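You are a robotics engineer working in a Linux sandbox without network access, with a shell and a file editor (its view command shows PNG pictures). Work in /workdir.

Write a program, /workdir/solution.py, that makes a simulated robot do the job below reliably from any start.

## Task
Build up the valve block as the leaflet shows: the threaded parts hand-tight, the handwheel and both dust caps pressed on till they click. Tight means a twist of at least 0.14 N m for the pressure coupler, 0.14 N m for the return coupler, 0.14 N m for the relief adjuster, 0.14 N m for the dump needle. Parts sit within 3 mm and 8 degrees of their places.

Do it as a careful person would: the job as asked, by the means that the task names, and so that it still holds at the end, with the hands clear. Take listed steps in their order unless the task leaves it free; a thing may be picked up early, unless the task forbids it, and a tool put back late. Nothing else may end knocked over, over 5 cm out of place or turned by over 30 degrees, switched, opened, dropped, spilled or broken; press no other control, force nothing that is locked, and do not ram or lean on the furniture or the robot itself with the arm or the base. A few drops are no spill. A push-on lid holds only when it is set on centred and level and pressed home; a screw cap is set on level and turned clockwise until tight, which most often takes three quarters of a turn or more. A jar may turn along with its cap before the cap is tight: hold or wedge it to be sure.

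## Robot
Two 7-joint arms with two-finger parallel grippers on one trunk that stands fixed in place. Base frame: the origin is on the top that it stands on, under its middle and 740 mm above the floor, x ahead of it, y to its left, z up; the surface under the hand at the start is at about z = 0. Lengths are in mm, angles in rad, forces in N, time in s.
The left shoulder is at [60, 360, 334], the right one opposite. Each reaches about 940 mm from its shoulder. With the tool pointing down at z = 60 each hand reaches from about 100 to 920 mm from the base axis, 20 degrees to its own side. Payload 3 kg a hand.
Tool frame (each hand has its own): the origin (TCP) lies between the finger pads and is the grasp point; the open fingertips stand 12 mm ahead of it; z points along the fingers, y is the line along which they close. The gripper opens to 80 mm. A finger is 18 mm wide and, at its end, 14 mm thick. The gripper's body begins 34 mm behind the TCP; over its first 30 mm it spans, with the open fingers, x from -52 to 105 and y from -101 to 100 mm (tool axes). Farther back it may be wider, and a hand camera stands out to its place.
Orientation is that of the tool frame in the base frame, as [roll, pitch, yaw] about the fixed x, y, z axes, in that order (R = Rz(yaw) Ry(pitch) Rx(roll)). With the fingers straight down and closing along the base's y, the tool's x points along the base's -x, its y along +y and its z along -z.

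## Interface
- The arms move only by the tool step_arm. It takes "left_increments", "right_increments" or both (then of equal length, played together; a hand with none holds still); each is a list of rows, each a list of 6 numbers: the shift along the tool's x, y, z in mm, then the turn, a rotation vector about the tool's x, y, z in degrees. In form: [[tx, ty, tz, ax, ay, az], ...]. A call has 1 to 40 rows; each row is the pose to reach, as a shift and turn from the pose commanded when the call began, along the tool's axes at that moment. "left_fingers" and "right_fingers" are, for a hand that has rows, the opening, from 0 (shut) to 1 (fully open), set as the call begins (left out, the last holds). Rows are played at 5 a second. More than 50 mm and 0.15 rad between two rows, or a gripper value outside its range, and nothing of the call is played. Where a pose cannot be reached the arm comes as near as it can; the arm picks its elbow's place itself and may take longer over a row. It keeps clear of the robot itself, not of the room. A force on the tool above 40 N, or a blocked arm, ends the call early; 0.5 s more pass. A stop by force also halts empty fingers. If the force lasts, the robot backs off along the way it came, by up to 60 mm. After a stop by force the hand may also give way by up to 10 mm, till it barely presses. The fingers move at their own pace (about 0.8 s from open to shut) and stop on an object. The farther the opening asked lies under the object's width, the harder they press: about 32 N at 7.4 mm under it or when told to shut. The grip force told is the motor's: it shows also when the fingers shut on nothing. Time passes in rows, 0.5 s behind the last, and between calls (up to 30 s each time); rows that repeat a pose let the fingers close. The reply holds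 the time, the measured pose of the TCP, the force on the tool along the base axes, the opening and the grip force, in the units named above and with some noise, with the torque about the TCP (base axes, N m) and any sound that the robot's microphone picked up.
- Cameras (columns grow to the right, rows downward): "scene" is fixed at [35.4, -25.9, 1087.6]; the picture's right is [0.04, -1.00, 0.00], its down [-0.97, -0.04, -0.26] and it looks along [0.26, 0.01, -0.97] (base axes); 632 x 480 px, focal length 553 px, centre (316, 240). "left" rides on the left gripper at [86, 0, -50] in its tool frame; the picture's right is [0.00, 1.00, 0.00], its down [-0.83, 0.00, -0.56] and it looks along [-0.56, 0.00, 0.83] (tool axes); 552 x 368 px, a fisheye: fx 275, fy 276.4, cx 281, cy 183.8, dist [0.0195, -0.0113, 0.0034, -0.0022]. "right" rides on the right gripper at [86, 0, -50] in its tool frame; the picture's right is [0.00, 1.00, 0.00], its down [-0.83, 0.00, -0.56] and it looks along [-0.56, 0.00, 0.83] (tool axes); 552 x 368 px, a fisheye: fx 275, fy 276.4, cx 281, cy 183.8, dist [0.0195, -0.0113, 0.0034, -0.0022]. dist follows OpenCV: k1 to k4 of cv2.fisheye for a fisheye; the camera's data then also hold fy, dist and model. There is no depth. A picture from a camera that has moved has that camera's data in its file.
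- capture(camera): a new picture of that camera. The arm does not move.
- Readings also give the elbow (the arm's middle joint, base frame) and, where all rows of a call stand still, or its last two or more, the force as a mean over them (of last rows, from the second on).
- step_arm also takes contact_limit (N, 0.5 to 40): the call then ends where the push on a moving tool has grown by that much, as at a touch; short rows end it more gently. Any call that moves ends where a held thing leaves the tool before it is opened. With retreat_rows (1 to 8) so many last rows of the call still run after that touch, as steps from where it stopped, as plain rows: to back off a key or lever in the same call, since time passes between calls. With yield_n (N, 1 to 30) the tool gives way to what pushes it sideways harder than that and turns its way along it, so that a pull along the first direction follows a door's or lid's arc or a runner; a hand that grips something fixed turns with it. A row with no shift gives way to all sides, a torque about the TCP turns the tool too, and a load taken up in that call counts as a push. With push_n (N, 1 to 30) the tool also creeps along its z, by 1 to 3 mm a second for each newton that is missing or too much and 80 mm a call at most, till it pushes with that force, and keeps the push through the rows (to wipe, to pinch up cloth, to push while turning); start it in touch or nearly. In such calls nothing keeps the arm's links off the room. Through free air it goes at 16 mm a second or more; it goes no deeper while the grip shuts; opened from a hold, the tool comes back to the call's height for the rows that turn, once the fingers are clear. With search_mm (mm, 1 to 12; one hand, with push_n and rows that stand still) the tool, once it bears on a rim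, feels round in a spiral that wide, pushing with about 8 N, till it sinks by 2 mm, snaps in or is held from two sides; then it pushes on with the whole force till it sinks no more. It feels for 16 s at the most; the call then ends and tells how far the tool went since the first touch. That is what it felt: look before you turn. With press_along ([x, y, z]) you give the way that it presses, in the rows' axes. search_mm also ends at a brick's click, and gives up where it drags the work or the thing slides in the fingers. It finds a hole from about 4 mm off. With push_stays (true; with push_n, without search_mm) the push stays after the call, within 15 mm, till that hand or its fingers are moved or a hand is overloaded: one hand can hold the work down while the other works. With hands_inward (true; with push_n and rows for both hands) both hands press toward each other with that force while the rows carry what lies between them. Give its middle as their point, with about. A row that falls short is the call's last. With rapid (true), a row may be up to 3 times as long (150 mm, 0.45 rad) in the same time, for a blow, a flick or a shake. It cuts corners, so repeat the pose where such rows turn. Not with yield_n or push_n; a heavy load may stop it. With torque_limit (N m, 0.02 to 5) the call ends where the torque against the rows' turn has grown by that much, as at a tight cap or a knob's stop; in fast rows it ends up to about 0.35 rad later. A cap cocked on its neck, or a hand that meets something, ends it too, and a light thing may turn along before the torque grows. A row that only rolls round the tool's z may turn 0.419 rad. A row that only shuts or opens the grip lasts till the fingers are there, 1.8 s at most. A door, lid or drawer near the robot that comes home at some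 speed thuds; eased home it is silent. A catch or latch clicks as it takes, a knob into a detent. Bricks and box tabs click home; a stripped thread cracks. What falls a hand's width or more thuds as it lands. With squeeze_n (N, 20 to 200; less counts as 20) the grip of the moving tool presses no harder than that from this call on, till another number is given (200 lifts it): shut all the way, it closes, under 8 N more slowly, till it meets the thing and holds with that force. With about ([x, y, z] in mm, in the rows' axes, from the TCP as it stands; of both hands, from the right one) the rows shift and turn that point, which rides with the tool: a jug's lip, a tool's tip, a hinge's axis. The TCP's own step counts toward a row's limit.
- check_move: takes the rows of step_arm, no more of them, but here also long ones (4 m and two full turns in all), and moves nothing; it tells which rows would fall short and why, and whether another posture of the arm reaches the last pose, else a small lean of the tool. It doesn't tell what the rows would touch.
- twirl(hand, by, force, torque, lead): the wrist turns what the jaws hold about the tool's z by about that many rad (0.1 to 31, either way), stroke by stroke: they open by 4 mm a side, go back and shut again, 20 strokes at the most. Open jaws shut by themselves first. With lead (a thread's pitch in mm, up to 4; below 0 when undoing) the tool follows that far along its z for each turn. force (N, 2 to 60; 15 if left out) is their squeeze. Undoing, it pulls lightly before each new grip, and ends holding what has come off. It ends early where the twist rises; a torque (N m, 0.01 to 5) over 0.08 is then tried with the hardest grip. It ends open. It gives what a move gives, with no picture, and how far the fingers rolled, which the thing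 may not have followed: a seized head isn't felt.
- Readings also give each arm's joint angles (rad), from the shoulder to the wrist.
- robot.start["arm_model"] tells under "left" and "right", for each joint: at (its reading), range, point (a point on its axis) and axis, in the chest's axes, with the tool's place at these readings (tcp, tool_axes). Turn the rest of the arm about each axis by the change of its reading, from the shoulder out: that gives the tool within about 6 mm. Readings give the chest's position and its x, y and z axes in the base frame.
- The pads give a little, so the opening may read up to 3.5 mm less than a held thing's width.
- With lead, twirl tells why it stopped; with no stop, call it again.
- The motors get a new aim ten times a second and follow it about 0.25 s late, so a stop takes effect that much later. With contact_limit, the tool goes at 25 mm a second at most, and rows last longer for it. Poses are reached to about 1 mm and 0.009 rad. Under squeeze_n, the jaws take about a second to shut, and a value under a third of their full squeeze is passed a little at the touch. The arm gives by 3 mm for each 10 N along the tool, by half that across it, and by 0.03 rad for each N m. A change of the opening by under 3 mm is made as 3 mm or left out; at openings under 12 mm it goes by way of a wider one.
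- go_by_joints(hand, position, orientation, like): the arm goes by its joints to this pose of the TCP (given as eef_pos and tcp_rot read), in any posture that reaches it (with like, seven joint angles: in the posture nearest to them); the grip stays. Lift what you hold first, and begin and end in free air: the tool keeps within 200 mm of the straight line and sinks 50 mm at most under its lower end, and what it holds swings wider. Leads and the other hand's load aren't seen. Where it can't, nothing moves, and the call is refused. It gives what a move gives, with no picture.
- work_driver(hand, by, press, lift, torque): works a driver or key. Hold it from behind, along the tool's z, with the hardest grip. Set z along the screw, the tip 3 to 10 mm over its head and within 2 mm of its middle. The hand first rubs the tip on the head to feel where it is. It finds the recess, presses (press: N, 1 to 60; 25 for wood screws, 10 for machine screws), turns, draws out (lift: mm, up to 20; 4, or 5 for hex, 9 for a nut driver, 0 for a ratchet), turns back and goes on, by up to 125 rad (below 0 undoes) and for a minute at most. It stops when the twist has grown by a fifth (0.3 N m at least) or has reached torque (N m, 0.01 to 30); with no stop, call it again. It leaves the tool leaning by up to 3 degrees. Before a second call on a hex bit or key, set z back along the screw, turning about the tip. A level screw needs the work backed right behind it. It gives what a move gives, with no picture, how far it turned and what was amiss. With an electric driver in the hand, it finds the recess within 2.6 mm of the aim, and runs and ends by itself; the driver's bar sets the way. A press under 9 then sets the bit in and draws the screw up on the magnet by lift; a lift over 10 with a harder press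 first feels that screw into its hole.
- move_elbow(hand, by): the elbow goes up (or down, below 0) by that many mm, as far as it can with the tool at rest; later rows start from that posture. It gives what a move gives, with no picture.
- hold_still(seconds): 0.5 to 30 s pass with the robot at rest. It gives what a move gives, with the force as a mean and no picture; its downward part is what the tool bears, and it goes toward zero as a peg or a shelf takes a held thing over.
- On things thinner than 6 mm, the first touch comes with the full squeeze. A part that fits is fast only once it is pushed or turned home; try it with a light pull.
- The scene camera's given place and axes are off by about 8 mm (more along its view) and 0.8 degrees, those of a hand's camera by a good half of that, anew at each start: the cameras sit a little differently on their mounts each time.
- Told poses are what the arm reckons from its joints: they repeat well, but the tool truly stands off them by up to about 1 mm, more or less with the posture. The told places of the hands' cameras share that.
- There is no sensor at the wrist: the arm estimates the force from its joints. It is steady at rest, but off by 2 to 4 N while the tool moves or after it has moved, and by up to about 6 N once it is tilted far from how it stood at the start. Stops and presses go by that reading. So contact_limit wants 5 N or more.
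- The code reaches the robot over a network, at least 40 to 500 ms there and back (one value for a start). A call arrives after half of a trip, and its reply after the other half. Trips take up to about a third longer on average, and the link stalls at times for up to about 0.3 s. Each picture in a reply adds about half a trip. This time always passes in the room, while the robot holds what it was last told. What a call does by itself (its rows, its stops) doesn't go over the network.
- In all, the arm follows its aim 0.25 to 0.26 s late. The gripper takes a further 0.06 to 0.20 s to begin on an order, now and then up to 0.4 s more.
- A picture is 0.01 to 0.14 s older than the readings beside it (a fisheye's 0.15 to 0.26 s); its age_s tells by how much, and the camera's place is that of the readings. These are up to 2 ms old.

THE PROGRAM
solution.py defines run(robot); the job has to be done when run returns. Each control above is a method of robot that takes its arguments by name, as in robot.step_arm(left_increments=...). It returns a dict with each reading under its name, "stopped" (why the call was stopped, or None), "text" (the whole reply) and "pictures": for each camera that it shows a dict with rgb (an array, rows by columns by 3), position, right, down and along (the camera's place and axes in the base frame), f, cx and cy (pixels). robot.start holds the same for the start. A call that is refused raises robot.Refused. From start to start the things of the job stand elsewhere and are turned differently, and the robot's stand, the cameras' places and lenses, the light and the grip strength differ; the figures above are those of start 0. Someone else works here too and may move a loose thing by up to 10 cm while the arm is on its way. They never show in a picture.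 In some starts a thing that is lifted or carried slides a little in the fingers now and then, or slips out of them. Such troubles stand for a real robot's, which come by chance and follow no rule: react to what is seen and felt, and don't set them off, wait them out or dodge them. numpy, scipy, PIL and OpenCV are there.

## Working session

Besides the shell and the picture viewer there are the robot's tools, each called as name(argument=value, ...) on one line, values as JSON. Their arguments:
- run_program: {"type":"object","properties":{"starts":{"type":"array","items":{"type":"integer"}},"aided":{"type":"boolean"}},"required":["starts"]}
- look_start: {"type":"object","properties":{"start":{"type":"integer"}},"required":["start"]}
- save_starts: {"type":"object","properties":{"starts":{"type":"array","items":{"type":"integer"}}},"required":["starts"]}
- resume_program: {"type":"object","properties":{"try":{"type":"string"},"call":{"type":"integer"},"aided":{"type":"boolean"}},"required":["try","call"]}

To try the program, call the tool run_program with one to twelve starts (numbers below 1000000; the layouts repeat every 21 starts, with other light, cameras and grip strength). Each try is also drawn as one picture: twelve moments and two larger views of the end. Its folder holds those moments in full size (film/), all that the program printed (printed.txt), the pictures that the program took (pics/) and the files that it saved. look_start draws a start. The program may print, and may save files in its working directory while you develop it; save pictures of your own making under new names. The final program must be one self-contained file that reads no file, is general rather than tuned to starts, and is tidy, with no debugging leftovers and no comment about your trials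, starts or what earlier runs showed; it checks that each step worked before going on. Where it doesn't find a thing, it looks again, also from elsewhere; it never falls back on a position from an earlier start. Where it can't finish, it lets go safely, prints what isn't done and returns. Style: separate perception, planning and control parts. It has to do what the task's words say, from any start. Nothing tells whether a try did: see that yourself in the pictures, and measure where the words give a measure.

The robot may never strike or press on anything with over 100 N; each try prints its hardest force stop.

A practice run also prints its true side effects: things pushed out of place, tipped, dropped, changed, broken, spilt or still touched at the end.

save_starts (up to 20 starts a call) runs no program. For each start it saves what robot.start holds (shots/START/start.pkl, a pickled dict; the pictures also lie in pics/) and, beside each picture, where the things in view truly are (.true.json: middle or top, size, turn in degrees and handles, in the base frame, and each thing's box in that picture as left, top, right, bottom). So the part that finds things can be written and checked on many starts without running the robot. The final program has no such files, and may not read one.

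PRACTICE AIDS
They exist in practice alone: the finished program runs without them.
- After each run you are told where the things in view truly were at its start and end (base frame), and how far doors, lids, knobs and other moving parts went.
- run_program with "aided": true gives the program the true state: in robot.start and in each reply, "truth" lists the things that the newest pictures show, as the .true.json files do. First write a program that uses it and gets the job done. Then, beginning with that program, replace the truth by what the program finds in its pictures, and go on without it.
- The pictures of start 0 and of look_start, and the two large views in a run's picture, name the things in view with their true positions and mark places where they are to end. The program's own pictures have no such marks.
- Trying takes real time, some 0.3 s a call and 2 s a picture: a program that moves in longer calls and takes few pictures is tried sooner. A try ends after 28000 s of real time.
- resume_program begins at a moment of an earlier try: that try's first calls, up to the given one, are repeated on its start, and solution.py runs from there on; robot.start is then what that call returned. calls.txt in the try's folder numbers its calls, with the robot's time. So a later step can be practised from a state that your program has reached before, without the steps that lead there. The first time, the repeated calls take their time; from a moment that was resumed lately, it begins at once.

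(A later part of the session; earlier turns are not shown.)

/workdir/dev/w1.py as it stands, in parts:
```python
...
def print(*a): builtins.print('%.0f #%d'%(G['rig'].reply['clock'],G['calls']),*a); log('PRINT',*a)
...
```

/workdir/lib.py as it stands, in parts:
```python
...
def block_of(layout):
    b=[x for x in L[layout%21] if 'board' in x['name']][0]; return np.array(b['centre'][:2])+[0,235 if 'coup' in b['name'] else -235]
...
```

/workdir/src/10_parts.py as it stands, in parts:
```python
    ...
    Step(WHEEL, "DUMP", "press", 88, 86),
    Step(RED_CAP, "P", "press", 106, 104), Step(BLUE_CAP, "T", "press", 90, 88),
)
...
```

View /workdir/runs/018_start3/film.png

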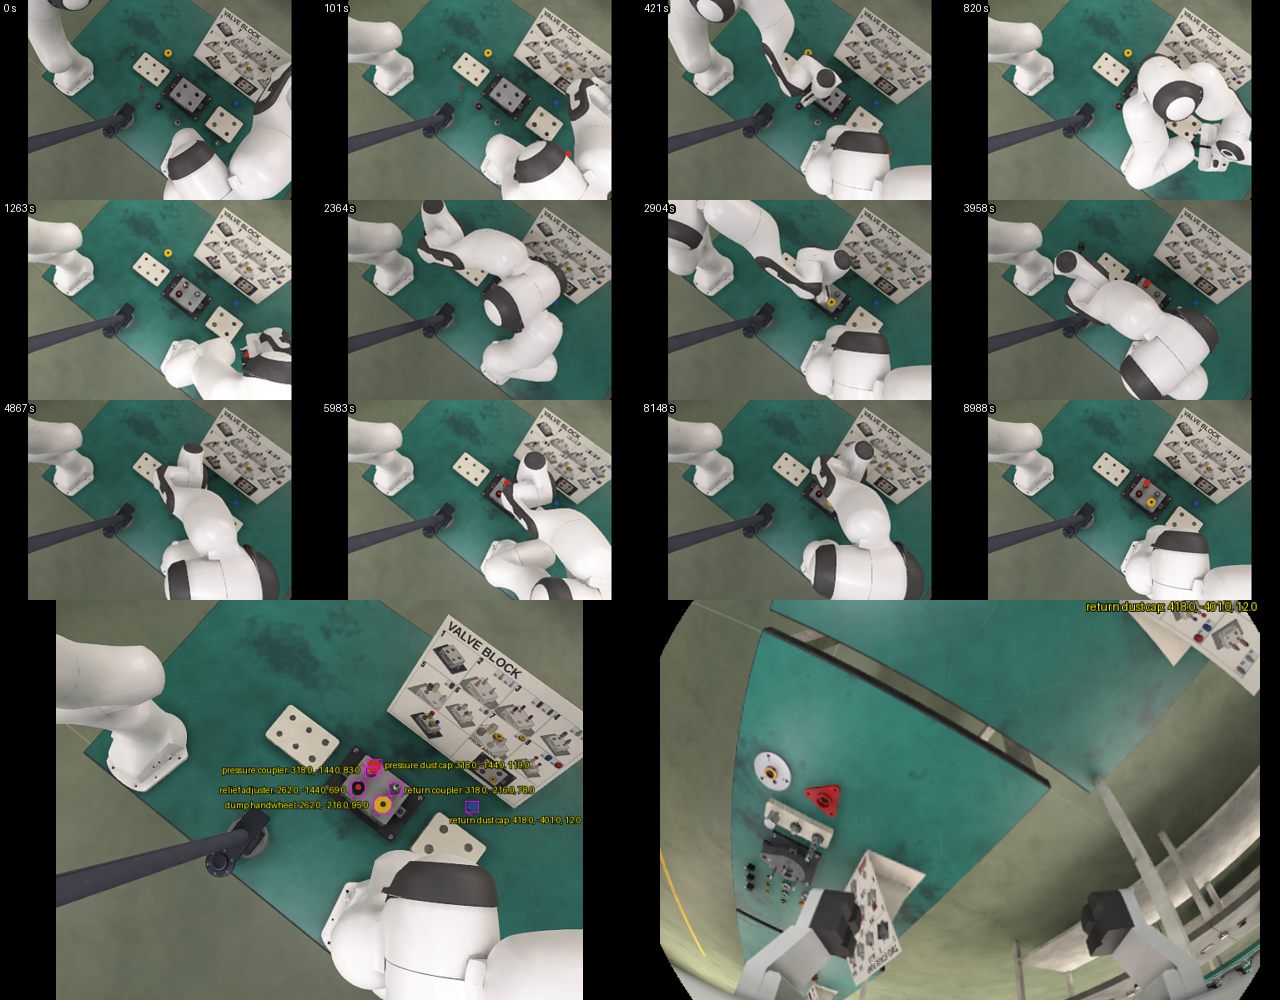

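```bash
cd /workdir && awk '$1>1619 && $1<1640' runs/018_start3/log.txt | cut -c1-220; cat src/40_kin.py; sed -n 284,292p src/45_plan.py; tail -5 runs/018_start3/printed.txt; sed -n 425,429p runs/018_start3/calls.txt | cut -c1-600
```

```text
 1619.7 #745 HELD right pressure dust cap c[ 318.3 -143.9  143.3] tilt0.2 m0.00 s0 ERR[-0.4 -0.4  0.8] ttilt0 pitch 15 drift [-0.2 -0.4  0. ] yaw 30
 1620.8 #746     step_arm right [ 318.2 -143.9  144.5] yaw30 w 29.3 F [0.3, 1.3, 1.5] M [-0.19, -0.05, 0.21]   
 1621.7 #747     step_arm right [ 317.4 -144.8  137.7] yaw30 w 29.3 F [0.3, 1.6, 2.0] M [-0.24, 0.0, 0.25]   
 1624.2 #748     step_arm right [ 317.6 -143.2  128.6] yaw30 w 29.3 F [0.0, 1.4, 3.1] M [-0.23, -0.05, 0.25]  stopped in row 9 (right hand): contact 
 1624.2 #748 LOWERED short 7.6 miss [-1.9 -0.9 -7.3]
 1625.2 #749     step_arm right [ 317.9 -143.2  137.2] yaw30 w 29.3 F [1.3, 2.7, 0.9] M [-0.41, 0.12, -0.15]   
 1626.1 #750     step_arm right [ 319.3 -143.6  144.5] yaw30 w 29.3 F [0.9, 2.9, 0.9] M [-0.39, 0.02, -0.04]   
 1626.9 #751     step_arm right [ 318.1 -143.2  137.3] yaw30 w 29.3 F [0.8, 1.9, 0.5] M [-0.35, 0.18, 0.18]   
 1629.2 #752     step_arm right [ 318.7 -143.7  129.4] yaw30 w 29.3 F [0.9, 1.5, 3.4] M [-0.31, -0.08, 0.14]  stopped in row 8 (right hand): contact 
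 1629.2 #752 LOWERED short 8.4 miss [-2.4  0.  -8. ]
 1630.2 #753     step_arm right [ 318.6 -143.5  137. ] yaw30 w 29.3 F [1.6, 1.1, 1.0] M [-0.24, 0.11, -0.15]   
 1631.1 #754     step_arm right [ 316.5 -143.6  144.2] yaw30 w 29.3 F [-0.2, 0.6, 0.7] M [-0.16, -0.1, -0.07]   
 1631.9 #755     step_arm right [ 316.9 -143.5  137.7] yaw30 w 29.3 F [0.4, 1.5, 3.2] M [-0.16, -0.08, 0.18]   
 1635.3 #756     step_arm right [ 317.3 -143.8  124.5] yaw30 w 29.3 F [-0.2, 2.7, 2.6] M [-0.48, -0.19, 0.23]  stopped in row 12 (right hand): contact 
 1635.3 #756 LOWERED short 3.5 miss [-0.5  0.2 -3.5]
 1636.5 #757     step_arm right [ 315.7 -143.5  136.9] yaw30 w 29.3 F [-0.2, 1.5, 0.9] M [-0.39, -0.13, -0.39]   
 1637.3 #758     step_arm right [ 318.8 -144.5  143.9] yaw30 w 29.3 F [0.8, 1.3, 0.3] M [-0.34, 0.07, -0.12]   
 1638.2 #759     step_arm right [ 318.1 -145.1  137.8] yaw30 w 29.3 F [0.6, 2.7, 2.4] M [-0.25, 0.04, 0.21]   


# ======================================================================================
# Planning: the robot's body
# ======================================================================================

def rod(start, end, radius, count):
    """A row of spheres, each as x, y, z, radius."""
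    return np.c_[np.linspace(start, end, count), np.full(count, radius)]


LINK_A = (0, 0, 0, 82.5, -82.5, 0, 88)       # modified Denavit-Hartenberg figures of an arm
LINK_D = (0, 0, 316, 0, 384, 0, 0)
LINK_TWIST = (0, -90, 90, 90, -90, 90, 90)
JOINT_SIGN = {"left": (-1, 1, -1, -1, -1, -1, -1), "right": (1, 1, 1, -1, 1, -1, 1)}
JOINT_ZERO = (0, 0, 0, 0, 0, np.pi, 0)
TOOL_LENGTH = 207.0
LINK_SPHERES = (
    np.r_[rod((0, -75, 0), (0, -30, 0), 58, 2), rod((0, -15, -65), (0, 0, -170), 58, 3)],
    np.r_[rod((0, 0, 30), (0, 0, 75), 58, 2), rod((0, -65, 15), (0, -170, 0), 58, 3)],
    np.r_[rod((0, 0, -110), (30, 10, -50), 58, 2), rod((82, 20, 0), (82, 60, 0), 55, 2)],
    np.r_[rod((0, 0, 20), (0, 0, 60), 55, 2), rod((-50, 50, 10), (-82, 95, 0), 58, 2)],
    np.r_[rod((0, 0, -230), (0, 35, -185), 56, 2), rod((0, 75, -145), (0, 95, -55), 36, 4),
          rod((0, 45, 0), (0, 80, 0), 52, 2)],
    np.r_[[(0, 0, 0, 50)], rod((85, -10, 0), (85, 38, 0), 48, 2)],
    rod((0, 0, 45), (0, 0, 72), 47, 2),
)
HAND_SPHERES = np.r_[
    rod((0, -86, -50), (0, 86, -50), 17, 11), rod((0, -80, -68), (0, 80, -68), 24, 8),
    rod((0, -78, -88), (0, 78, -88), 25, 7), rod((-38, 0, -57), (-38, 0, -74), 19, 2),
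    rod((0, -65, -130), (0, 65, -130), 28, 2), rod((35, 0, -92), (72, 0, -74), 9, 4),
    rod((93, -7, -62), (93, 7, -62), 20, 2)]
FINGER_SPHERES = np.r_[grid((-5, 0, 5), (4, 10), (8, 2), (4,)), grid((-3, 3), (7,), (-5,), (7,)),
                       [(0, 14, -14, 10), (0, 18, -27, 11)]]
FINGERTIP = 12.0
PAD_X, PAD_Z = (-8.5, 8.5), (-5.0, 11.0)     # where the pads bear, in the tool frame
CAMERA = Pose(np.array([86.0, 0.0, -50.0]), turn("y", -34) @ turn("z", 90))
ARM_MARGIN, HAND_MARGIN = 8.0, 3.0
OWN_BODY_MARGIN = 22.0                       # the arms refuse to come much nearer to the robot itself,
FOLD_LIMIT = 3.11                            # and to fold a twisted forearm farther against the upper arm


def gripper_spheres(width):
    """The hand and its fingers at this opening, in the tool frame."""
    finger = FINGER_SPHERES + (0, width / 2, 0, 0)
    return np.r_[HAND_SPHERES + (0, 0, 0, HAND_MARGIN), finger, finger * (1, -1, 1, 1)]


class Chain:
    """Kinematics of one arm, for many postures at once."""

    def __init__(self, hand, start):
        model = start["arm_model"][hand]
        self.sign = np.array(JOINT_SIGN[hand])
        self.low, self.high = np.array(model["range"]).T
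        self.shoulder = np.array(model["point"][0]) + start["chest position"]
        self.twists = [turn("x", twist) for twist in LINK_TWIST]
        self.tool_turn = np.eye(3)
        self.tool_turn = self.frames([model["at"]])[1][0, 7].T @ nearest_rotation(np.array(model["tool_axes"]).T)

    def frames(self, postures):
        """Origins and axes of the seven links and of the tool."""
        angles = np.asarray(postures, float) * self.sign + JOINT_ZERO
        count = len(angles)
        origins, axes = np.empty((count, 8, 3)), np.empty((count, 8, 3, 3))
        p, R = np.tile(self.shoulder, (count, 1)), np.tile(np.eye(3), (count, 1, 1))
        for j in range(7):
            R = (R.reshape(-1, 3) @ self.twists[j]).reshape(-1, 3, 3)
            p = p + LINK_A[j] * R[..., 0] + LINK_D[j] * R[..., 2]
            c, s = np.cos(angles[:, j, None]), np.sin(angles[:, j, None])
            R = np.stack([c * R[..., 0] + s * R[..., 1], c * R[..., 1] - s * R[..., 0], R[..., 2]], -1)
            origins[:, j], axes[:, j] = p, R
        origins[:, 7], axes[:, 7] = p + TOOL_LENGTH * R[..., 2], R @ self.tool_turn
        return origins, axes

    def tool(self, posture):
        origins, axes = self.frames([posture])
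        return Pose(origins[0, 7], axes[0, 7])

    def spheres(self, postures, tool_spheres):
        """Centres (per posture), radii and link numbers of the spheres that cover arm and tool."""
        origins, axes = self.frames(postures)
        groups = [s + (0, 0, 0, ARM_MARGIN) for s in LINK_SPHERES] + [tool_spheres]
        centres = [origins[:, j, None] + s[:, :3] @ axes[:, j].transpose(0, 2, 1) for j, s in enumerate(groups)]
        links = np.concatenate([np.full(len(s), j) for j, s in enumerate(groups)])
        return np.concatenate(centres, 1), np.concatenate(groups)[:, 3], links

    def room(self, postures):
        """How far the joint nearest to its end is from it."""
        return np.minimum(postures - self.low, self.high - postures).min(-1)

    def solve(self, p, R, seeds, steps=40, centring=0.3):
        """Postures near the seeds that bring the tool to these poses, and which of them do."""
        q = np.array(seeds, float)
        low, high = self.low + 0.03, self.high - 0.03
        for step in range(steps):
            origins, axes = self.frames(q)
            miss = np.c_[(p - origins[:, 7]) / 300,
                         Rotation.from_matrix(R @ axes[:, 7].transpose(0, 2, 1)).as_rotvec()]
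            pivots = axes[:, :7, :, 2] * self.sign[:, None]
            jacobian = np.concatenate([np.cross(pivots, origins[:, 7:] - origins[:, :7]) / 300, pivots], 2)
            urge = np.clip(low + 0.5 - q, 0, None) - np.clip(q - high + 0.5, 0, None)
            urge *= centring * (step < steps - 6)
            free = np.ones_like(q)
            for _ in range(2):
                jt = jacobian * free[..., None]
                j = jt.transpose(0, 2, 1)
                pull = np.linalg.solve(j @ jt + 1e-3 * np.eye(6), miss[..., None] - j @ urge[..., None])
                change = urge * free + (jt @ pull)[..., 0]
                free *= ~(((q <= low) & (change < 0)) | ((q >= high) & (change > 0)))
            change *= np.minimum(1, 0.5 / (np.abs(change).max(1, keepdims=True) + 1e-9))
            q = np.clip(q + change, low, high)
        return q, np.linalg.norm(miss, axis=1) < 0.003

    def raised(self, postures, heights):
        """Postures like these, with the tool about so much higher."""
        origins, axes = self.frames(postures)
        return self.solve(origins[:, 7] + np.outer(heights, UP), axes[:, 7], postures, 4)[0]

    def seeds(self, points):
        """Random postures that face these points roughly, elbow up."""
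        towards = np.asarray(points) - self.shoulder
        count = len(towards)
        q = RANDOM.uniform((-0.7, -0.3, -0.7, 1.8, -2.6, -0.2, -3.3), (0.7, 0.8, 0.7, 2.9, 2.6, 1.3, 1.8), (count, 7))
        q[:, 0] += self.sign[0] * np.arctan2(towards[:, 1], towards[:, 0])
        q[:, 4] *= RANDOM.choice([0.2, 1.0], count)
        return np.clip(q, self.low + 0.1, self.high - 0.1)


def foot_solids(shoulder):
    """The fixed foot of an arm."""
    foot = level(shoulder[0], shoulder[1])
    return [cylinder(foot, 73, 0, 45), cylinder(foot, 66, 0, 90), cylinder(foot, 59, 0, 145),
            box(foot, (-155, -97, 0), (25, 97, 16), 25), box(foot, (-145, -76, 0), (10, 76, 80), 25),
            box(foot, (-105, -62, 0), (0, 62, 120), 25)]


def mast_solids():
    """The camera mast between the arms."""
    foot = level(8, 0)
    return [cylinder(foot, 52, 0, 52), cylinder(foot, 40, 0, 100), box(foot, (-105, -28, 96), (72, 28, 117)),
            cylinder(Pose(foot.p + 117 * UP, turn("y", -13)), 18, 0, 900)]


class Space:
    """Where one arm may be: clear of the bench, the solids, the other arm and itself."""

    def __init__(self, chain, tool_spheres, solids, other_arm):
        self.chain, self.tool_spheres, self.solids, self.other_arm = chain, tool_spheres, solids, other_arm

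    def tool_gaps(self, p, R):
        """How far each of the tool's spheres is from everything, for each of these tool poses."""
        return self._gaps(p[:, None] + self.tool_spheres[:, :3] @ R.transpose(0, 2, 1), self.tool_spheres[:, 3])

    def clearance(self, postures, tool=True):
        """The smallest gap in each posture; without `tool`, its gaps to the solids are left out."""
        centres, radii, links = self.chain.spheres(postures, self.tool_spheres)
        outer, wrist, inner = links >= 2, links >= 4, links <= 1
        checked = outer & (tool | (links < 7))
        forearm = np.flatnonzero(links == 4)[:5]
        other, other_radii = self.other_arm
        fold = postures[:, 3] - 0.3 * np.sin(postures[:, 4])
        return np.min([
            400 * (FOLD_LIMIT - fold),
            self._gaps(centres[:, checked], radii[checked]).min(1),
            self._between(centres[:, wrist], radii[wrist], centres[:, inner], radii[inner] + 12),
            self._between(centres[:, links == 7], radii[links == 7], centres[:, forearm], radii[forearm] - 20),
            self._between(centres[:, outer], radii[outer], other[None], other_radii + OWN_BODY_MARGIN)], 0)

    def _gaps(self, centres, radii):
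        """Gaps of these spheres; those over 40 mm count as 40."""
        gaps = np.minimum(np.minimum(centres[..., 0] + 330, 1000 - np.abs(centres[..., 1])), centres[..., 2])
        gaps, flat = np.minimum(gaps - radii, 40).ravel(), centres.reshape(-1, 3)
        radii = np.broadcast_to(radii, centres.shape[:-1]).ravel()
        x, y, z = np.ascontiguousarray(flat.T)
        for solid in self.solids:
            extent, middle = np.abs(solid.pose.R) @ solid.half + 40, solid.pose.p
            near = np.flatnonzero(np.abs(z - middle[2]) - radii < extent[2])
            near = near[(np.abs(x[near] - middle[0]) - radii[near] < extent[0])
                        & (np.abs(y[near] - middle[1]) - radii[near] < extent[1])]
            if len(near):
                gaps[near] = np.minimum(gaps[near], distance_to([solid], flat[near]) - radii[near])
        return gaps.reshape(centres.shape[:-1])

    @staticmethod
    def _between(a, a_radii, b, b_radii):
        squares = (a * a).sum(-1)[:, :, None] + (b * b).sum(-1)[:, None] - 2 * a @ b.transpose(0, 2, 1)
        return (np.sqrt(np.maximum(squares, 0)) - a_radii[:, None] - b_radii).min((1, 2))

    def _waypoints(self, ends, count, spread):
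        """Random postures between two others, with the tool higher; a third of them with the elbow up."""
        chain, along = self.chain, np.clip(RANDOM.uniform(-0.3, 1.3, (count, 1)), 0, 1)
        shares = np.c_[1 - along, along]
        postures = shares @ ends + RANDOM.normal(0, spread, (count, 7)) * RANDOM.random((count, 1))
        postures = chain.raised(postures, RANDOM.uniform(0, 500 * spread, count))
        postures[::3, :4] = chain.seeds(shares[::3] @ chain.frames(ends)[0][:, 7])[:, :4]
        postures = np.r_[postures, chain.raised(np.tile(ends, (3, 1)), np.repeat((40, 90, 160), 2))]
        return np.clip(postures, chain.low + 0.06, chain.high - 0.06)

    def route(self, start, goal, margin, hints=()):
        """Postures from start to goal with straight, clear joint moves between them, or None."""
        ends = np.array([start, goal])
        end_gaps = np.minimum(self.clearance(ends) - 1, margin)

        def needed(postures):
            away = np.abs(postures[:, None] - ends).max(-1)
            return np.minimum((end_gaps + 40 * away).min(1), margin)

        def clear(a, b):
            postures = np.linspace(a, b, int(np.abs(b - a).max() / 0.035) + 2)
            return (self.clearance(postures) >= needed(postures)).all()

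        if clear(start, goal):
            return [goal]
        for count, spread in ((60, 0.2), (150, 0.35), (400, 0.7)):
            nodes = np.vstack([self._waypoints(ends, count, spread), *hints])
            nodes = np.r_[ends, nodes[self.clearance(nodes) >= needed(nodes)]]
            cost = np.linalg.norm((nodes[:, None] - nodes) * (1, 1.3, 1, 1, 0.6, 0.6, 0.4), axis=2) + 0.2
            for end, share in product((0, 1), (0.5, 0.25, 0.75, 0.12, 0.38, 0.62)):
                linked = np.flatnonzero(cost[end])
                between = ends[end] + share * (nodes[linked] - ends[end])
                barred = linked[self.clearance(between) < needed(between)]
                cost[end, barred] = cost[barred, end] = 0
            checked = set()
            for _ in range(120):
                before = dijkstra(cost, indices=0, return_predecessors=True)[1]
                if before[1] < 0:
                    break
                path = [1]
                while path[0] != 0:
                    path.insert(0, before[path[0]])
                for a, b in zip(path, path[1:]):
                    if (a, b) not in checked and not clear(nodes[a], nodes[b]):
                        cost[a, b] = cost[b, a] = 0
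                        break
                    checked.add((a, b))
                else:
                    return list(nodes[path[1:]])
        return None


        for _ in range(3):
            chosen.append(Target(kind.resting(spots[cost.argmin()] + UP, 0, tilt), LOOSE_HEIGHT, cost.min()))
            cost = cost + 9 * (np.linalg.norm(spots - spots[cost.argmin()], axis=1) < 120)
        return chosen

    def board_targets(self, kind, tilt):
        """Places near the boards' edges, where the hand can come in lower than on the bench."""
        return [Target(kind.resting(self.bench.place(board).apply((x, y, board.size[2] + 1)), 0, tilt), LOOSE_HEIGHT, 2)
                for board in (POPPET_BOARD, COUPLER_BOARD)
7641 #4618 pressure dust cap at P: cannot find the pressure dust cap
8975 #5458 pressure dust cap at P: cannot find the pressure dust cap
8975 #5458 Stopped: gave up on the pressure dust cap at P.
8988 #5460 Not done: pressure dust cap at P, return dust cap at T.
8988 #5460 cpu 804 mem 456
425 762.8 s twirl
426 764.7 s step_arm
427 778.2 s twirl
428 780.3 s step_arm
429 781.5 s go_by_joints
```

```bash
cd /workdir && ls -la --time-style=full-iso runs/018_start0/log.txt runs/018_start3/log.txt runs/018_start0/pics | head -8; ls -la --time-style=full-iso runs/018_start3/pics | sed -n 2,6p; cat t7.py; cat lib.py; cat m1.py; nproc; free -m
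```

```text
-rw-r--r-- 1 agent agent 60205 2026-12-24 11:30:10.573222320 +0000 runs/018_start0/log.txt
-rw-r--r-- 1 agent agent 79539 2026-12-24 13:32:46.545491175 +0000 runs/018_start3/log.txt

runs/018_start0/pics:
total 35648
drwxr-xr-x 2 agent agent  12288 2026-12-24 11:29:59.241365321 +0000 .
drwxr-xr-x 4 agent agent   4096 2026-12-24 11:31:39.953225587 +0000 ..
-rw-r--r-- 1 agent agent    270 1970-01-01 00:00:00.000000000 +0000 000_left.json
drwxr-xr-x 2 agent agent 102400 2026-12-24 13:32:32.523505401 +0000 .
drwxr-xr-x 4 agent agent   4096 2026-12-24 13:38:26.617503604 +0000 ..
-rw-r--r-- 1 agent agent    270 1970-01-01 00:00:00.000000000 +0000 000_left.json
-rw-r--r-- 1 agent agent 283964 1970-01-01 00:00:00.000000000 +0000 000_left.png
-rw-r--r-- 1 agent agent    271 1970-01-01 00:00:00.000000000 +0000 000_right.json
from lib import *
exec(open('src/50_rig.py').read()); exec(open('dev/d1.py').read())
class Fake:
    start=START
def setup(l):
    rig=Rig(Fake); rig.reply=dict(START)
    for h in HANDS: rig.reply[h+'_joint angles']=PARKED
    bench=true_bench(L[l]); return rig,bench,Planner(rig,bench)
def chain(plan,step,item,always=False):
    bench=plan.bench; out=[]; t=time.time(); loud=always
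    for k in range(4):
        r=plan.transfer(item,plan.seat_targets(step)); final=r is not None
        r=r or plan.restaging(item)
        if r is None: out.append('NONE'); loud=True; break
        pick,g=r.pick,r.grasp; held=Item(item.kind,pick.goal.inverse()@g.part.pose); pl=plan.placing(pick.hand,held,g.width,r.targets)
        if pl is None: out.append('flaky'); loud=True; continue
        out.append(f"[{pick.hand} {angle_between(pick.goal.z,-UP):.0f}>{angle_between(pl.goal.z,-UP):.0f} c{g.cost:.1f} {pick.cost:.1f} {pl.cost:.1f} tcp{held.pose.inverse().p.round()} len{bearing(item.kind,held.pose)[1]} to{(pl.goal@held.pose).p.round()}]")
        loud|=g.cost>1.9 or pick.cost>4 or pl.cost>4 or not final or item.tilt>5
        if final: break
        bench.loose.remove(item); item=Item(item.kind,pl.goal@held.pose); item.pose.p[2]-=1; bench.loose.append(item)
    bench.loose.remove(item); t=time.time()-t
    return (' '.join(out)+f' {t:.1f}s') if loud or t>4 else None
if __name__=='__main__':
  for l in map(int,sys.argv[1:]):
    rig,bench,plan=setup(l)
    for step in STEPS:
        item=[i for i in bench.loose if i.kind is step.kind][0]
        if item.tilt:
            f=Item(item.kind,Pose(item.centre,np.eye(3))@level(0,0,0,180)@Pose(-item.centre,np.eye(3))@item.pose); bench.loose.remove(item); bench.loose.append(f)
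            print(l,step,item.centre,'flipped',chain(plan,step,f)); bench.loose.append(item)
        s=chain(plan,step,item)
        if s: print(l,step,item.centre,round(item.tilt),s,flush=True)
        new=Item(step.kind,bench.seat(step,step.home)); bench.fitted.append(new)
        if step.fastening=='screw':
            try: plan.turning(step) or print(l,"no room to turn",step)
            except Trouble as e: print(l,e)
        if plan.touching(step) is None: print(l,'no touch',step)
import pickle,time,sys,glob,json,os
for f in sorted(glob.glob('/workdir/src/[0-4]*.py')): exec(compile(open(f).read(),f,'exec'))
np.set_printoptions(precision=2,suppress=True,linewidth=200)
L=pickle.load(open('/workdir/layouts.pkl','rb'))
START=pickle.load(open('/workdir/shots/0/start.pkl','rb'))
def block_of(layout):
    b=[x for x in L[layout%21] if 'board' in x['name']][0]; return np.array(b['centre'][:2])+[0,235 if 'coup' in b['name'] else -235]
def toolpose(now,h): return Pose(np.array(now[h+'_eef_pos'],float),Rotation.from_euler('xyz',now[h+'_tcp_rot']).as_matrix())
def oldview(s):
    v=View(s['hand'],s,toolpose(s['now'],s['hand']),CAMERA,s['now'][s['hand']+'_width']); v.tag=s['tag']; v.truth=s['truth']; v.width=s['now'][s['hand']+'_width']; v.raw=s['rgb']
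    return v
def draw(v,items,k=2,box=None):
    im=cv2.resize(v.raw[...,::-1],None,fx=k,fy=k,interpolation=cv2.INTER_CUBIC)
    for pts,col in items:
        for u in (v.project(pts)+0.5)*k-0.5:
            if np.abs(u).max()<9000: cv2.circle(im,(int(round(u[0])),int(round(u[1]))),0 if k<3 else 1,col,-1)
    return im
def sheet(ims,cols,name='v/a.png'):
    H=max(i.shape[0] for i in ims); W=max(i.shape[1] for i in ims)
    ims=[cv2.copyMakeBorder(i,0,H-i.shape[0],0,W-i.shape[1],0) for i in ims]
    while len(ims)%cols: ims.append(ims[0]*0)
    cv2.imwrite(name,np.vstack([np.hstack(ims[i:i+cols]) for i in range(0,len(ims),cols)]))
def edges(s,step=1.5):
    pts=[]
    if s.rounding==s.half[0]:
        a=np.radians(np.arange(0,360,10))
        for z in (-1,1): pts.append(s.pose.apply(np.c_[np.cos(a)*s.half[0],np.sin(a)*s.half[0],0*a+z*s.half[2]]))
    else:
        for ax in range(3):
            for u,v in grid((-1,1),(-1,1)):
                q=np.zeros((int(2*s.half[ax]/step)+2,3)); q[:,ax]=np.linspace(-1,1,len(q)); q[:,(ax+1)%3]=u; q[:,(ax+2)%3]=v; pts.append(s.pose.apply(q*s.half))
    return np.vstack(pts)
def load(d,tags=None):
    seats,places,lf=pickle.load(open('/workdir/cal.pkl','rb'))[d]; S=pickle.load(open(d+'/shots.pkl','rb')); V=[]
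    for s in S:
        if tags is None or s['tag'].split()[0] in tags:
            v=oldview(s); v.camera=v.tool@Pose(*seats[v.hand]); V.append(v)
    return V,Bench(Pose(*places),Pose(*lf))
def crop(v,P,half,size,items=(),up=UP):
    """perspective crop about P, half mm wide, with `up` upward"""
    z=unit(P-v.camera.p); x=unit(np.cross(z,up)); y=np.cross(z,x); g=np.linspace(-half,half,size)
    pts=P+g[None,:,None]*x+g[:,None,None]*y; px=v.project(pts).astype(np.float32)
    im=cv2.remap(np.ascontiguousarray(v.raw[...,::-1]),px,None,cv2.INTER_CUBIC); D=np.linalg.norm(P-v.camera.p)
    for q,col in items:
        d=q-v.camera.p; u=np.c_[d@x,d@y]/(d@z)[:,None]*D
        for a in (u+half)/(2*half)*(size-1):
            if np.abs(a).max()<5000: cv2.circle(im,(int(round(a[0])),int(round(a[1]))),0,col,-1)
    return im
from p8 import *
def metas(d):
    M=pickle.load(open(d+'/meta.pkl','rb')); F=sorted([f for f in glob.glob(d+'/pics/*.json') if not os.path.basename(f).startswith('000')],key=lambda f:int(os.path.basename(f).split('_')[0]))
    F=[f for f in F if 'scene' not in f and 'true' not in f]
    if len(F)!=len(M): print('pics',len(F),len(M))
    for m,f in zip(M,F): m['file']=f[:-5]
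    return M[:len(F)]
def mview(d,m):
    f=m['file']; pic=json.load(open(f+'.json')); pic['rgb']=cv2.imread(f+'.png')[...,::-1].copy()
    v=View(m['hand'],pic,Pose(*m['tool']),Pose(*m['mount']),m['width']); v.raw=pic['rgb']; v.truth=m['truth']; return v
def mitem(x): return Item(BYNAME[x[0]],Pose(*x[1]))
def mbench(m): return Bench(Pose(*m['block']),Pose(*m['leaflet']),[mitem(x) for x in m['loose']],[mitem(x) for x in m['fitted']])
def viz(c):
    H,W=c.view.open.shape; l=c.layers.reshape(-1,H,W).astype(float)
    g=lambda i: np.clip(l[i]-128,0,127)*2
    a=np.dstack([np.maximum(g(0),g(7)),np.maximum.reduce([g(0),g(4),g(8),g(3)/2]),np.maximum.reduce([g(0),g(6),g(4),g(8)])]).astype(np.uint8)
    e=np.uint8(np.clip(2*np.hypot(l[9]-128,l[10]-128),0,255))
    return [c.view.raw[...,::-1],a,cv2.cvtColor(e,8)]
import p8; p8.viz=viz
if __name__=='__main__':
  ims=[]
  for d in ('runs/017_start0','runs/017_start3'):
    last=None
    for m in metas(d):
        if m['load'] and m['step']!=last:
            last=m['step']; v=mview(d,m); B=mbench(m); c=Clues(v,B,RIG.outline()); it=mitem(m['load']); it.pose=v.tool@it.pose
            for o in B.loose+B.fitted: c.claim(o)
            ims.append(panel(c,it,400,30))
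  sheet(ims[:4],4)
2
               total        used        free      shared  buff/cache   available
Mem:            3984         281        3763          13         127        3703
Swap:              0           0           0
```

```bash
cd /workdir && sed -i 's/Step(RED_CAP, "P", "press", 106, 104), Step(BLUE_CAP, "T", "press", 90, 88)/Step(RED_CAP, "P", "press", 113, 110), Step(BLUE_CAP, "T", "press", 91.5, 88.5)/' src/10_parts.py && grep -n RED_CAP src/10_parts.py && export OMP_NUM_THREADS=1 && (timeout 560 python t7.py 0 1 2 3 4 5 6 7 8 9 10 > o1.txt 2>&1 & timeout 560 python t7.py 11 12 13 14 15 16 17 18 19 20 > o2.txt 2>&1; wait); cat o1.txt o2.txt | grep -E "NONE|flaky|no room|no touch|Error" | cut -c1-250; wc -l o1.txt o2.txt; tail -n1 o1.txt o2.txt | cut -c1-100; python -c "
from lib import *
for l in range(21): print(l,block_of(l),end='; ')"
```

```text
65:RED_CAP = Kind("pressure dust cap", "red", ((18, 15.2),), 15, spots=((12.3, "red"), None))
92:    Step(RED_CAP, "P", "press", 113, 110), Step(BLUE_CAP, "T", "press", 91.5, 88.5),
8 return coupler at T [ 423. -101.   13.] flipped NONE 2.0s
9 no room to turn dump needle at DUMP
9 no touch dump needle at DUMP
9 no touch dump handwheel at DUMP
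10 relief poppet at RELIEF [ 459. -130.    7.] flipped NONE 1.4s
10 relief poppet at RELIEF [ 459. -130.    7.] 98 NONE 1.4s
13 no room to turn dump needle at DUMP
13 no touch dump needle at DUMP
13 no touch dump handwheel at DUMP
13 return dust cap at T [ 126. -464.   12.] 0 NONE 9.6s
17 dump handwheel at DUMP [ 95. -26.   9.] 0 NONE 4.0s
19 pressure dust cap at P [ 181. -247.    9.] 0 NONE 7.2s
   41 o1.txt
   51 o2.txt
   92 total
==> o1.txt <==
10 dump handwheel at DUMP [212. 236.   9.] 0 [left 35>35 c2.3 1.8 1.1 tcp[ 0. -0. 15.] len15 to[ 262

==> o2.txt <==
20 return dust cap at T [88.  3. 12.] 0 [left 55>55 c8.2 1.1 0.6 tcp[ 0. -0. 28.] len5 to[318.  84. 
0 [290. -80.]; 1 [290. -30.]; 2 [290. 120.]; 3 [ 290. -180.]; 4 [290. -80.]; 5 [290. 220.]; 6 [290.  20.]; 7 [290.  20.]; 8 [290.  20.]; 9 [ 240. -230.]; 10 [ 290. -180.]; 11 [290.  20.]; 12 [ 290. -130.]; 13 [ 240. -230.]; 14 [290. -80.]; 15 [ 290. -180.]; 16 [290. -80.]; 17 [290. -80.]; 18 [290.  20.]; 19 [ 290. -180.]; 20 [290. 120.]; 
```

```bash
cd /workdir && cat o1.txt o2.txt | cut -c1-260; cat dev/d1.py
```

```text
0 relief adjuster at RELIEF [ 212. -446.   19.] 0 [right 35>35 c2.3 1.8 0.8 tcp[-0.  0. 34.] len17 to[262. -44.  56.]] 4.9s
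0 dump handwheel at DUMP [269. 311.   9.] 0 [left 25>25 c1.7 2.3 0.9 tcp[-0.  0. 15.] len14 to[ 262. -116.   88.]] 4.3s
1 relief poppet at RELIEF [107. -31.  21.] 0 [right 35>35 c2.3 1.5 1.7 tcp[-0. -0. 36.] len19 to[262.   6.  38.]] 3.0s
1 check spring at P [264.  50.  26.] 0 [right 0>0 c5.4 2.5 0.8 tcp[ 0.  4. 37.] len6 to[318.   6.  48.]] 2.9s
1 relief spring at RELIEF [195.  88.   8.] flipped [right 15>15 c0.2 2.1 3.1 tcp[ 7.  0. 26.] len17 to[ 461. -469.    9.]] [right 15>75 c0.2 1.7 1.7 tcp[ 7.  0. 26.] len17 to[262.   6.  48.]] 9.8s
1 relief spring at RELIEF [195.  88.   8.] 90 [right 15>15 c0.2 2.1 3.1 tcp[-7. -0. 26.] len17 to[ 464. -472.    9.]] [right 15>75 c0.4 1.9 0.9 tcp[-7.  0. 30.] len13 to[262.   6.  48.]] 10.8s
2 return coupler at T [ 228. -323.   28.] 0 [left 15>15 c2.0 2.3 1.0 tcp[ 0. -0. 39.] len9 to[318.  84.  56.]] 2.0s
2 dump needle at DUMP [108. -59.  28.] 0 [left 15>15 c2.0 1.1 1.8 tcp[-0. -0. 30.] len13 to[262.  84.  47.]] 1.1s
3 check poppet at T [335. 217.  21.] 0 [left 15>15 c1.0 1.0 2.1 tcp[ 0. -0. 36.] len16 to[ 318. -216.   42.]] 4.2s
3 relief poppet at RELIEF [234. 233.  21.] 0 [right 15>15 c1.8 1.2 2.0 tcp[ 0.  0. 40.] len13 to[ 262. -144.   38.]] 6.6s
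3 return coupler at T [ 192. -439.   28.] 0 [right 45>45 c5.6 1.5 0.4 tcp[ 2. -2. 41.] len10 to[ 318. -216.   56.]] 6.5s
3 dump needle at DUMP [ 189. -540.   28.] 0 [right 35>35 c3.0 1.2 1.5 tcp[-0.  0. 35.] len10 to[ 262. -216.   47.]] 5.1s
4 relief poppet at RELIEF [  93. -201.   21.] 0 [left 15>15 c1.0 2.4 1.9 tcp[-0.  0. 36.] len16 to[262. -44.  42.]] 5.3s
4 check spring at T [ 99. -42.  16.] 0 [right 25>25 c2.5 1.4 0.8 tcp[-0. -0. 30.] len14 to[ 318. -116.   48.]] 1.2s
4 relief spring at RELIEF [268. 343.  16.] 0 [left 25>25 c1.7 1.8 1.8 tcp[ 0.  0. 26.] len18 to[262. -44.  52.]] 8.2s
4 dump needle at DUMP [ 343. -478.   28.] 0 [right 15>15 c2.0 1.0 1.6 tcp[ 0. -0. 30.] len13 to[ 262. -116.   47.]] 1.4s
5 relief poppet at RELIEF [310. 642.  21.] 0 [left 25>25 c1.7 0.5 2.8 tcp[ 0.  0. 36.] len18 to[262. 256.  42.]] 7.4s
5 relief spring at RELIEF [198. 366.  16.] 0 [left 45>45 c3.8 2.4 0.8 tcp[ 0. -0. 30.] len14 to[262. 256.  48.]] 4.8s
5 dump needle at DUMP [ 126. -173.   28.] 0 [left 25>25 c2.7 1.2 1.9 tcp[ 0.  0. 35.] len9 to[262. 184.  47.]] 5.8s
6 check spring at P [187. 425.  16.] 0 [left 45>45 c3.0 1.6 1.5 tcp[ 0.  0. 26.] len18 to[318.  56.  48.]] 5.3s
6 relief spring at RELIEF [285. 373.  16.] 0 [left 25>25 c1.7 1.8 1.7 tcp[ 0.  0. 26.] len18 to[262.  56.  52.]] 7.6s
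6 dump needle at DUMP [ 111. -199.   28.] 0 [left 15>15 c2.0 2.2 1.3 tcp[ 0.  0. 30.] len13 to[262. -16.  47.]] 1.7s
6 return dust cap at T [ 159. -421.   12.] 0 [right 55>55 c4.5 1.6 0.8 tcp[ 0. -0. 21.] len12 to[318. -16.  92.]] 1.4s
7 dump needle at DUMP [ 273. -388.   28.] 0 [left 15>15 c2.0 1.5 1.4 tcp[-0. -0. 30.] len13 to[262. -16.  47.]] 1.8s
7 dump handwheel at DUMP [ 40. 187.   9.] 0 [right 0>0 c0.0 4.8 1.0 tcp[ 0.  0. 15.] len13 to[262. -16.  88.]] 4.6s
8 relief poppet at RELIEF [115. 219.  21.] 0 [right 15>15 c1.0 2.7 1.9 tcp[ 0. -0. 36.] len16 to[262.  56.  42.]] 4.8s
8 check spring at P [194. 298.  16.] 0 [right 25>25 c2.5 2.7 1.1 tcp[ 0.  0. 30.] len14 to[318.  56.  48.]] 7.5s
8 return coupler at T [ 423. -101.   13.] flipped NONE 2.0s
8 return coupler at T [ 423. -101.   13.] 97 [right 15>15 c1.4 1.9 2.2 tcp[-5. -0. 53.] len10 to[ 508. -300.   17.]] [left 15>82 c0.6 2.2 0.9 tcp[-4. -0. 49.] len16 to[318. -16.  56.]] 4.6s
9 return coupler at T [ 105. -606.   28.] 0 [right 25>25 c2.3 1.5 1.9 tcp[-0.  0. 39.] len10 to[ 268. -266.   56.]] 2.2s
9 dump needle at DUMP [  50. -580.   28.] 0 [right 35>35 c3.0 1.2 2.8 tcp[ 0.  0. 35.] len10 to[ 212. -266.   47.]] 7.7s
9 no room to turn dump needle at DUMP
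9 no touch dump needle at DUMP
9 dump handwheel at DUMP [ 133. -168.    9.] 0 [left 15>15 c1.0 3.6 2.8 tcp[-0.  0. 15.] len13 to[ 212. -266.   88.]] 10.9s
9 no touch dump handwheel at DUMP
10 check poppet at T [77. 35. 21.] 0 [right 35>35 c2.3 1.2 1.4 tcp[ 0.  0. 36.] len19 to[ 318. -216.   38.]] 0.9s
10 relief poppet at RELIEF [ 459. -130.    7.] flipped NONE 1.4s
10 relief poppet at RELIEF [ 459. -130.    7.] 98 NONE 1.4s
10 return coupler at T [ 419. -186.   13.] flipped [right 15>15 c0.9 1.4 2.4 tcp[-1.  0. 18.] len15 to[ 504. -436.   17.]] [right 15>82 c0.6 1.7 0.5 tcp[-4.  0. 49.] len16 to[ 318. -216.   56.]] 12.1s
10 return coupler at T [ 419. -186.   13.] 97 [right 15>15 c0.6 1.4 2.1 tcp[-4.  0. 49.] len14 to[ 508. -450.   17.]] [right 15>82 c0.6 2.3 0.5 tcp[-4. -0. 49.] len16 to[ 318. -216.   56.]] 10.8s
10 dump handwheel at DUMP [212. 236.   9.] 0 [left 35>35 c2.3 1.8 1.1 tcp[ 0. -0. 15.] len15 to[ 262. -216.   88.]] 5.7s
11 check poppet at P [247. 387.  21.] 0 [left 35>35 c2.3 1.5 1.6 tcp[-0.  0. 36.] len19 to[318.  56.  38.]] 8.6s
11 check poppet at T [355.  67.  31.] 0 [left 0>0 c2.0 2.0 1.0 tcp[ 4.  0. 40.] len13 to[318. -16.  38.]] 4.6s
11 relief poppet at RELIEF [ 66. 115.  21.] 0 [right 15>15 c1.8 1.8 1.1 tcp[-0. -0. 40.] len13 to[262.  56.  38.]] 5.4s
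11 relief spring at RELIEF [176. 242.  16.] 0 [right 15>15 c1.8 2.3 1.1 tcp[ 0. -0. 30.] len13 to[262.  56.  48.]] 6.0s
11 dump needle at DUMP [ 243. -348.   28.] 0 [left 15>15 c2.3 2.1 1.0 tcp[ 0.  0. 35.] len8 to[262. -16.  47.]] 2.3s
12 check spring at T [185. 229.  16.] 0 [right 25>25 c1.7 1.8 1.9 tcp[ 0. -0. 26.] len18 to[ 318. -166.   52.]] 8.1s
12 pressure coupler at P [ 424. -207.   15.] flipped [left 30>30 c0.5 2.2 2.2 tcp[-0.  0. 46.] len20 to[453. 270.  16.]] [right 0>90 c0.1 2.1 0.9 tcp[-0. -0. 50.] len14 to[318. -94.  56.]] 7.3s
12 pressure coupler at P [ 424. -207.   15.] 90 [left 30>60 c1.4 2.2 2.3 tcp[-0.  0. 18.] len15 to[318. -94.  56.]] 2.8s
12 relief adjuster at RELIEF [ 180. -165.   16.] flipped [left 15>75 c0.2 3.6 1.7 tcp[-0.  0. 34.] len13 to[262. -94.  56.]] 9.2s
12 relief adjuster at RELIEF [ 180. -165.   16.] 90 [left 15>15 c0.2 3.1 2.2 tcp[-0.  0. 34.] len13 to[439. 270.  17.]] [right 15>75 c0.2 1.8 0.9 tcp[ 0. -0. 34.] len13 to[262. -94.  56.]] 33.8s
12 dump needle at DUMP [ 273. -495.   28.] 0 [right 25>25 c2.7 1.3 1.3 tcp[-0.  0. 35.] len9 to[ 262. -166.   47.]] 4.0s
13 check poppet at T [ 135. -211.   21.] 0 [left 15>15 c1.8 2.3 1.4 tcp[ 0.  0. 40.] len13 to[ 268. -266.   38.]] 6.4s
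13 relief poppet at RELIEF [116. 156.  21.] 0 [left 35>35 c2.3 1.6 2.0 tcp[-0.  0. 36.] len19 to[ 212. -194.   42.]] 20.6s
13 check spring at P [ 332. -122.    7.] flipped [right 30>60 c0.5 1.6 2.1 tcp[-8. -0. 26.] len13 to[ 268. -194.   48.]] 14.4s
13 check spring at P [ 332. -122.    7.] 90 [right 30>60 c0.5 1.6 2.2 tcp[ 8.  0. 26.] len13 to[ 268. -194.   48.]] 15.3s
13 relief spring at RELIEF [106.  36.  16.] 0 [left 35>35 c2.3 0.9 2.2 tcp[-0.  0. 26.] len19 to[ 212. -194.   48.]] 1.6s
13 dump needle at DUMP [ 337. -676.   28.] 0 [right 35>35 c3.0 0.5 2.8 tcp[-0.  0. 35.] len10 to[ 212. -266.   47.]] 10.0s
13 no room to turn dump needle at DUMP
13 no touch dump needle at DUMP
13 dump handwheel at DUMP [ 21. -98.   9.] 0 [left 15>15 c1.0 2.4 2.8 tcp[-0.  0. 15.] len13 to[ 212. -266.   88.]] 7.9s
13 no touch dump handwheel at DUMP
13 pressure dust cap at P [  16. -504.    9.] 0 [right 45>45 c3.0 2.1 0.5 tcp[-0.  0. 15.] len15 to[ 268. -194.  113.]] 2.4s
13 return dust cap at T [ 126. -464.   12.] 0 NONE 9.6s
14 check poppet at P [230. 282.  21.] 0 [right 15>15 c1.0 1.9 1.9 tcp[-0.  0. 36.] len16 to[318. -44.  42.]] 4.5s
14 relief poppet at RELIEF [177. -46.   7.] flipped [left 15>83 c0.6 2.6 5.3 tcp[-8.  0. 25.] len17 to[262. -44.  51.]] 5.6s
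14 relief poppet at RELIEF [177. -46.   7.] 98 [left 15>15 c0.5 1.9 2.3 tcp[-9. -0. 29.] len13 to[471. 330.  11.]] [right 45>53 c1.8 3.6 1.7 tcp[-10.  -0.  37.] len9 to[262. -44.  38.]] 35.6s
14 check spring at P [328. 321.  16.] 0 [right 15>15 c1.0 1.3 1.9 tcp[ 0.  0. 26.] len16 to[318. -44.  52.]] 4.1s
14 return coupler at T [ 168. -284.   28.] 0 [left 25>25 c2.3 3.0 1.0 tcp[-0. -0. 39.] len10 to[ 318. -116.   56.]] 1.0s
14 dump needle at DUMP [ 326. -452.   28.] 0 [right 15>15 c2.0 1.4 1.7 tcp[ 0. -0. 30.] len13 to[ 262. -116.   47.]] 1.5s
14 return dust cap at T [ 134. -496.   12.] 0 [right 45>45 c3.0 1.5 0.6 tcp[ 0. -0. 17.] len18 to[ 318. -116.   92.]] 4.6s
15 return coupler at T [ 150. -190.   13.] flipped [right 15>15 c0.6 5.3 2.2 tcp[-4.  0. 49.] len14 to[ 508. -480.   17.]] [right 15>82 c0.6 2.1 0.5 tcp[-4. -0. 49.] len16 to[ 318. -216.   56.]] 18.8s
15 return coupler at T [ 150. -190.   13.] 97 [right 30>30 c2.1 3.3 2.5 tcp[-0.  0. 10.] len10 to[ 500. -460.   17.]] [right 15>82 c0.6 1.5 0.5 tcp[-4. -0. 49.] len16 to[ 318. -216.   56.]] 19.5s
15 dump needle at DUMP [ 202. -608.   28.] 0 [right 25>25 c2.7 0.9 1.7 tcp[ 0. -0. 35.] len9 to[ 262. -216.   47.]] 3.0s
15 pressure dust cap at P [ 174. -280.    9.] 0 [right 15>15 c1.0 5.1 1.3 tcp[ 0.  0. 15.] len14 to[ 318. -144.  113.]] 2.4s
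16 return coupler at T [ 313. -495.   28.] 0 [right 15>15 c2.0 1.4 0.7 tcp[ 0. -0. 39.] len9 to[ 318. -116.   56.]] 1.0s
16 dump needle at DUMP [ 174. -271.   28.] 0 [left 25>25 c2.7 2.7 1.1 tcp[-0. -0. 35.] len9 to[ 262. -116.   47.]] 3.2s
16 pressure dust cap at P [ 184. -352.    9.] 0 [right 15>15 c7.0 5.1 0.9 tcp[ 5. -3. 17.] len10 to[318. -44. 113.]] 3.2s
16 return dust cap at T [ 200. -435.   12.] 0 [right 35>35 c2.3 2.2 0.6 tcp[-0.  0. 17.] len19 to[ 318. -116.   92.]] 3.3s
17 check spring at T [176. 256.  16.] 0 [right 15>15 c1.0 2.7 2.0 tcp[ 0. -0. 26.] len16 to[ 318. -116.   52.]] 6.9s
17 relief spring at RELIEF [193. 295.  16.] 0 [left 45>45 c3.0 1.4 1.6 tcp[ 0. -0. 26.] len18 to[262. -44.  48.]] 7.7s
17 dump needle at DUMP [  96. -193.   28.] 0 [left 15>15 c2.0 2.1 1.4 tcp[-0. -0. 30.] len13 to[ 262. -116.   47.]] 1.9s
17 dump handwheel at DUMP [ 95. -26.   9.] 0 NONE 4.0s
17 return dust cap at T [  94. -476.   12.] 0 [right 55>55 c6.4 1.7 0.6 tcp[ 1. -2. 22.] len13 to[ 318. -116.   92.]] 3.3s
18 check spring at P [132. 214.  16.] 0 [right 15>15 c1.0 2.4 1.9 tcp[-0.  0. 26.] len16 to[318.  56.  52.]] 5.0s
18 dump needle at DUMP [ 259. -423.   28.] 0 [left 15>15 c2.3 2.1 1.0 tcp[-0. -0. 35.] len8 to[262. -16.  47.]] 2.5s
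19 relief adjuster at RELIEF [ 294. -314.   16.] flipped [left 0>0 c0.4 3.1 2.5 tcp[ 0.  0. 22.] len18 to[498. 155.  17.]] [right 15>75 c0.2 1.6 0.9 tcp[-0.  0. 34.] len13 to[ 262. -144.   56.]] 14.9s
19 relief adjuster at RELIEF [ 294. -314.   16.] 90 [right 15>75 c0.7 3.9 1.0 tcp[-0.  0. 22.] len18 to[ 262. -144.   56.]] 4.1s
19 pressure dust cap at P [ 181. -247.    9.] 0 NONE 7.2s
20 check poppet at T [187. 448.  21.] 0 [left 45>45 c3.0 1.5 1.4 tcp[-0. -0. 36.] len18 to[318.  84.  38.]] 6.4s
20 check spring at T [ 43. 190.  16.] 0 [right 0>0 c0.8 3.4 1.1 tcp[ 0.  0. 30.] len13 to[318.  84.  48.]] 4.3s
20 return dust cap at T [88.  3. 12.] 0 [left 55>55 c8.2 1.1 0.6 tcp[ 0. -0. 28.] len5 to[318.  84.  92.]] 2.7s


import pickle,time,os
np.set_printoptions(precision=2,suppress=True,linewidth=200)
BYNAME={k.name:k for k in KINDS}
def true_bench(T):
    lf=[x for x in T if x['name']=='leaflet'][0]
    b=[x for x in T if 'board' in x['name']][0]; bc=np.array(b['centre'][:2])+[0,235 if 'coup' in b['name'] else -235]
    B=Bench(level(*bc),level(*lf['centre'][:2],0,lf['yaw']+90)@level(-94.3,0))
    for x in T:
        if x['name'] in BYNAME and not any(np.linalg.norm(y.centre[:2]-x['centre'][:2])<5 for y in B.loose): B.loose.append(true_item(x))
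    return B
def true_item(x,flip=0):
    k=BYNAME[x['name']]; R=turn('z',x['yaw']+90+flip)@turn('y',x['tilt']) if x['tilt'] else np.eye(3)
    return Item(k,Pose(np.array(x['centre'])-R[:,2]*k.height/2,R))
def layout_of(robot):
    L=pickle.load(open('/workdir/layouts.pkl','rb')); t0=[t for t in robot.start['truth'] if t['name']=='leaflet' or 1][0]
    return [T for T in L.values() if any(x['name']==t0['name'] and np.abs(np.subtract(x['centre'],t0['centre'])).max()<2 for x in T)][0]
```

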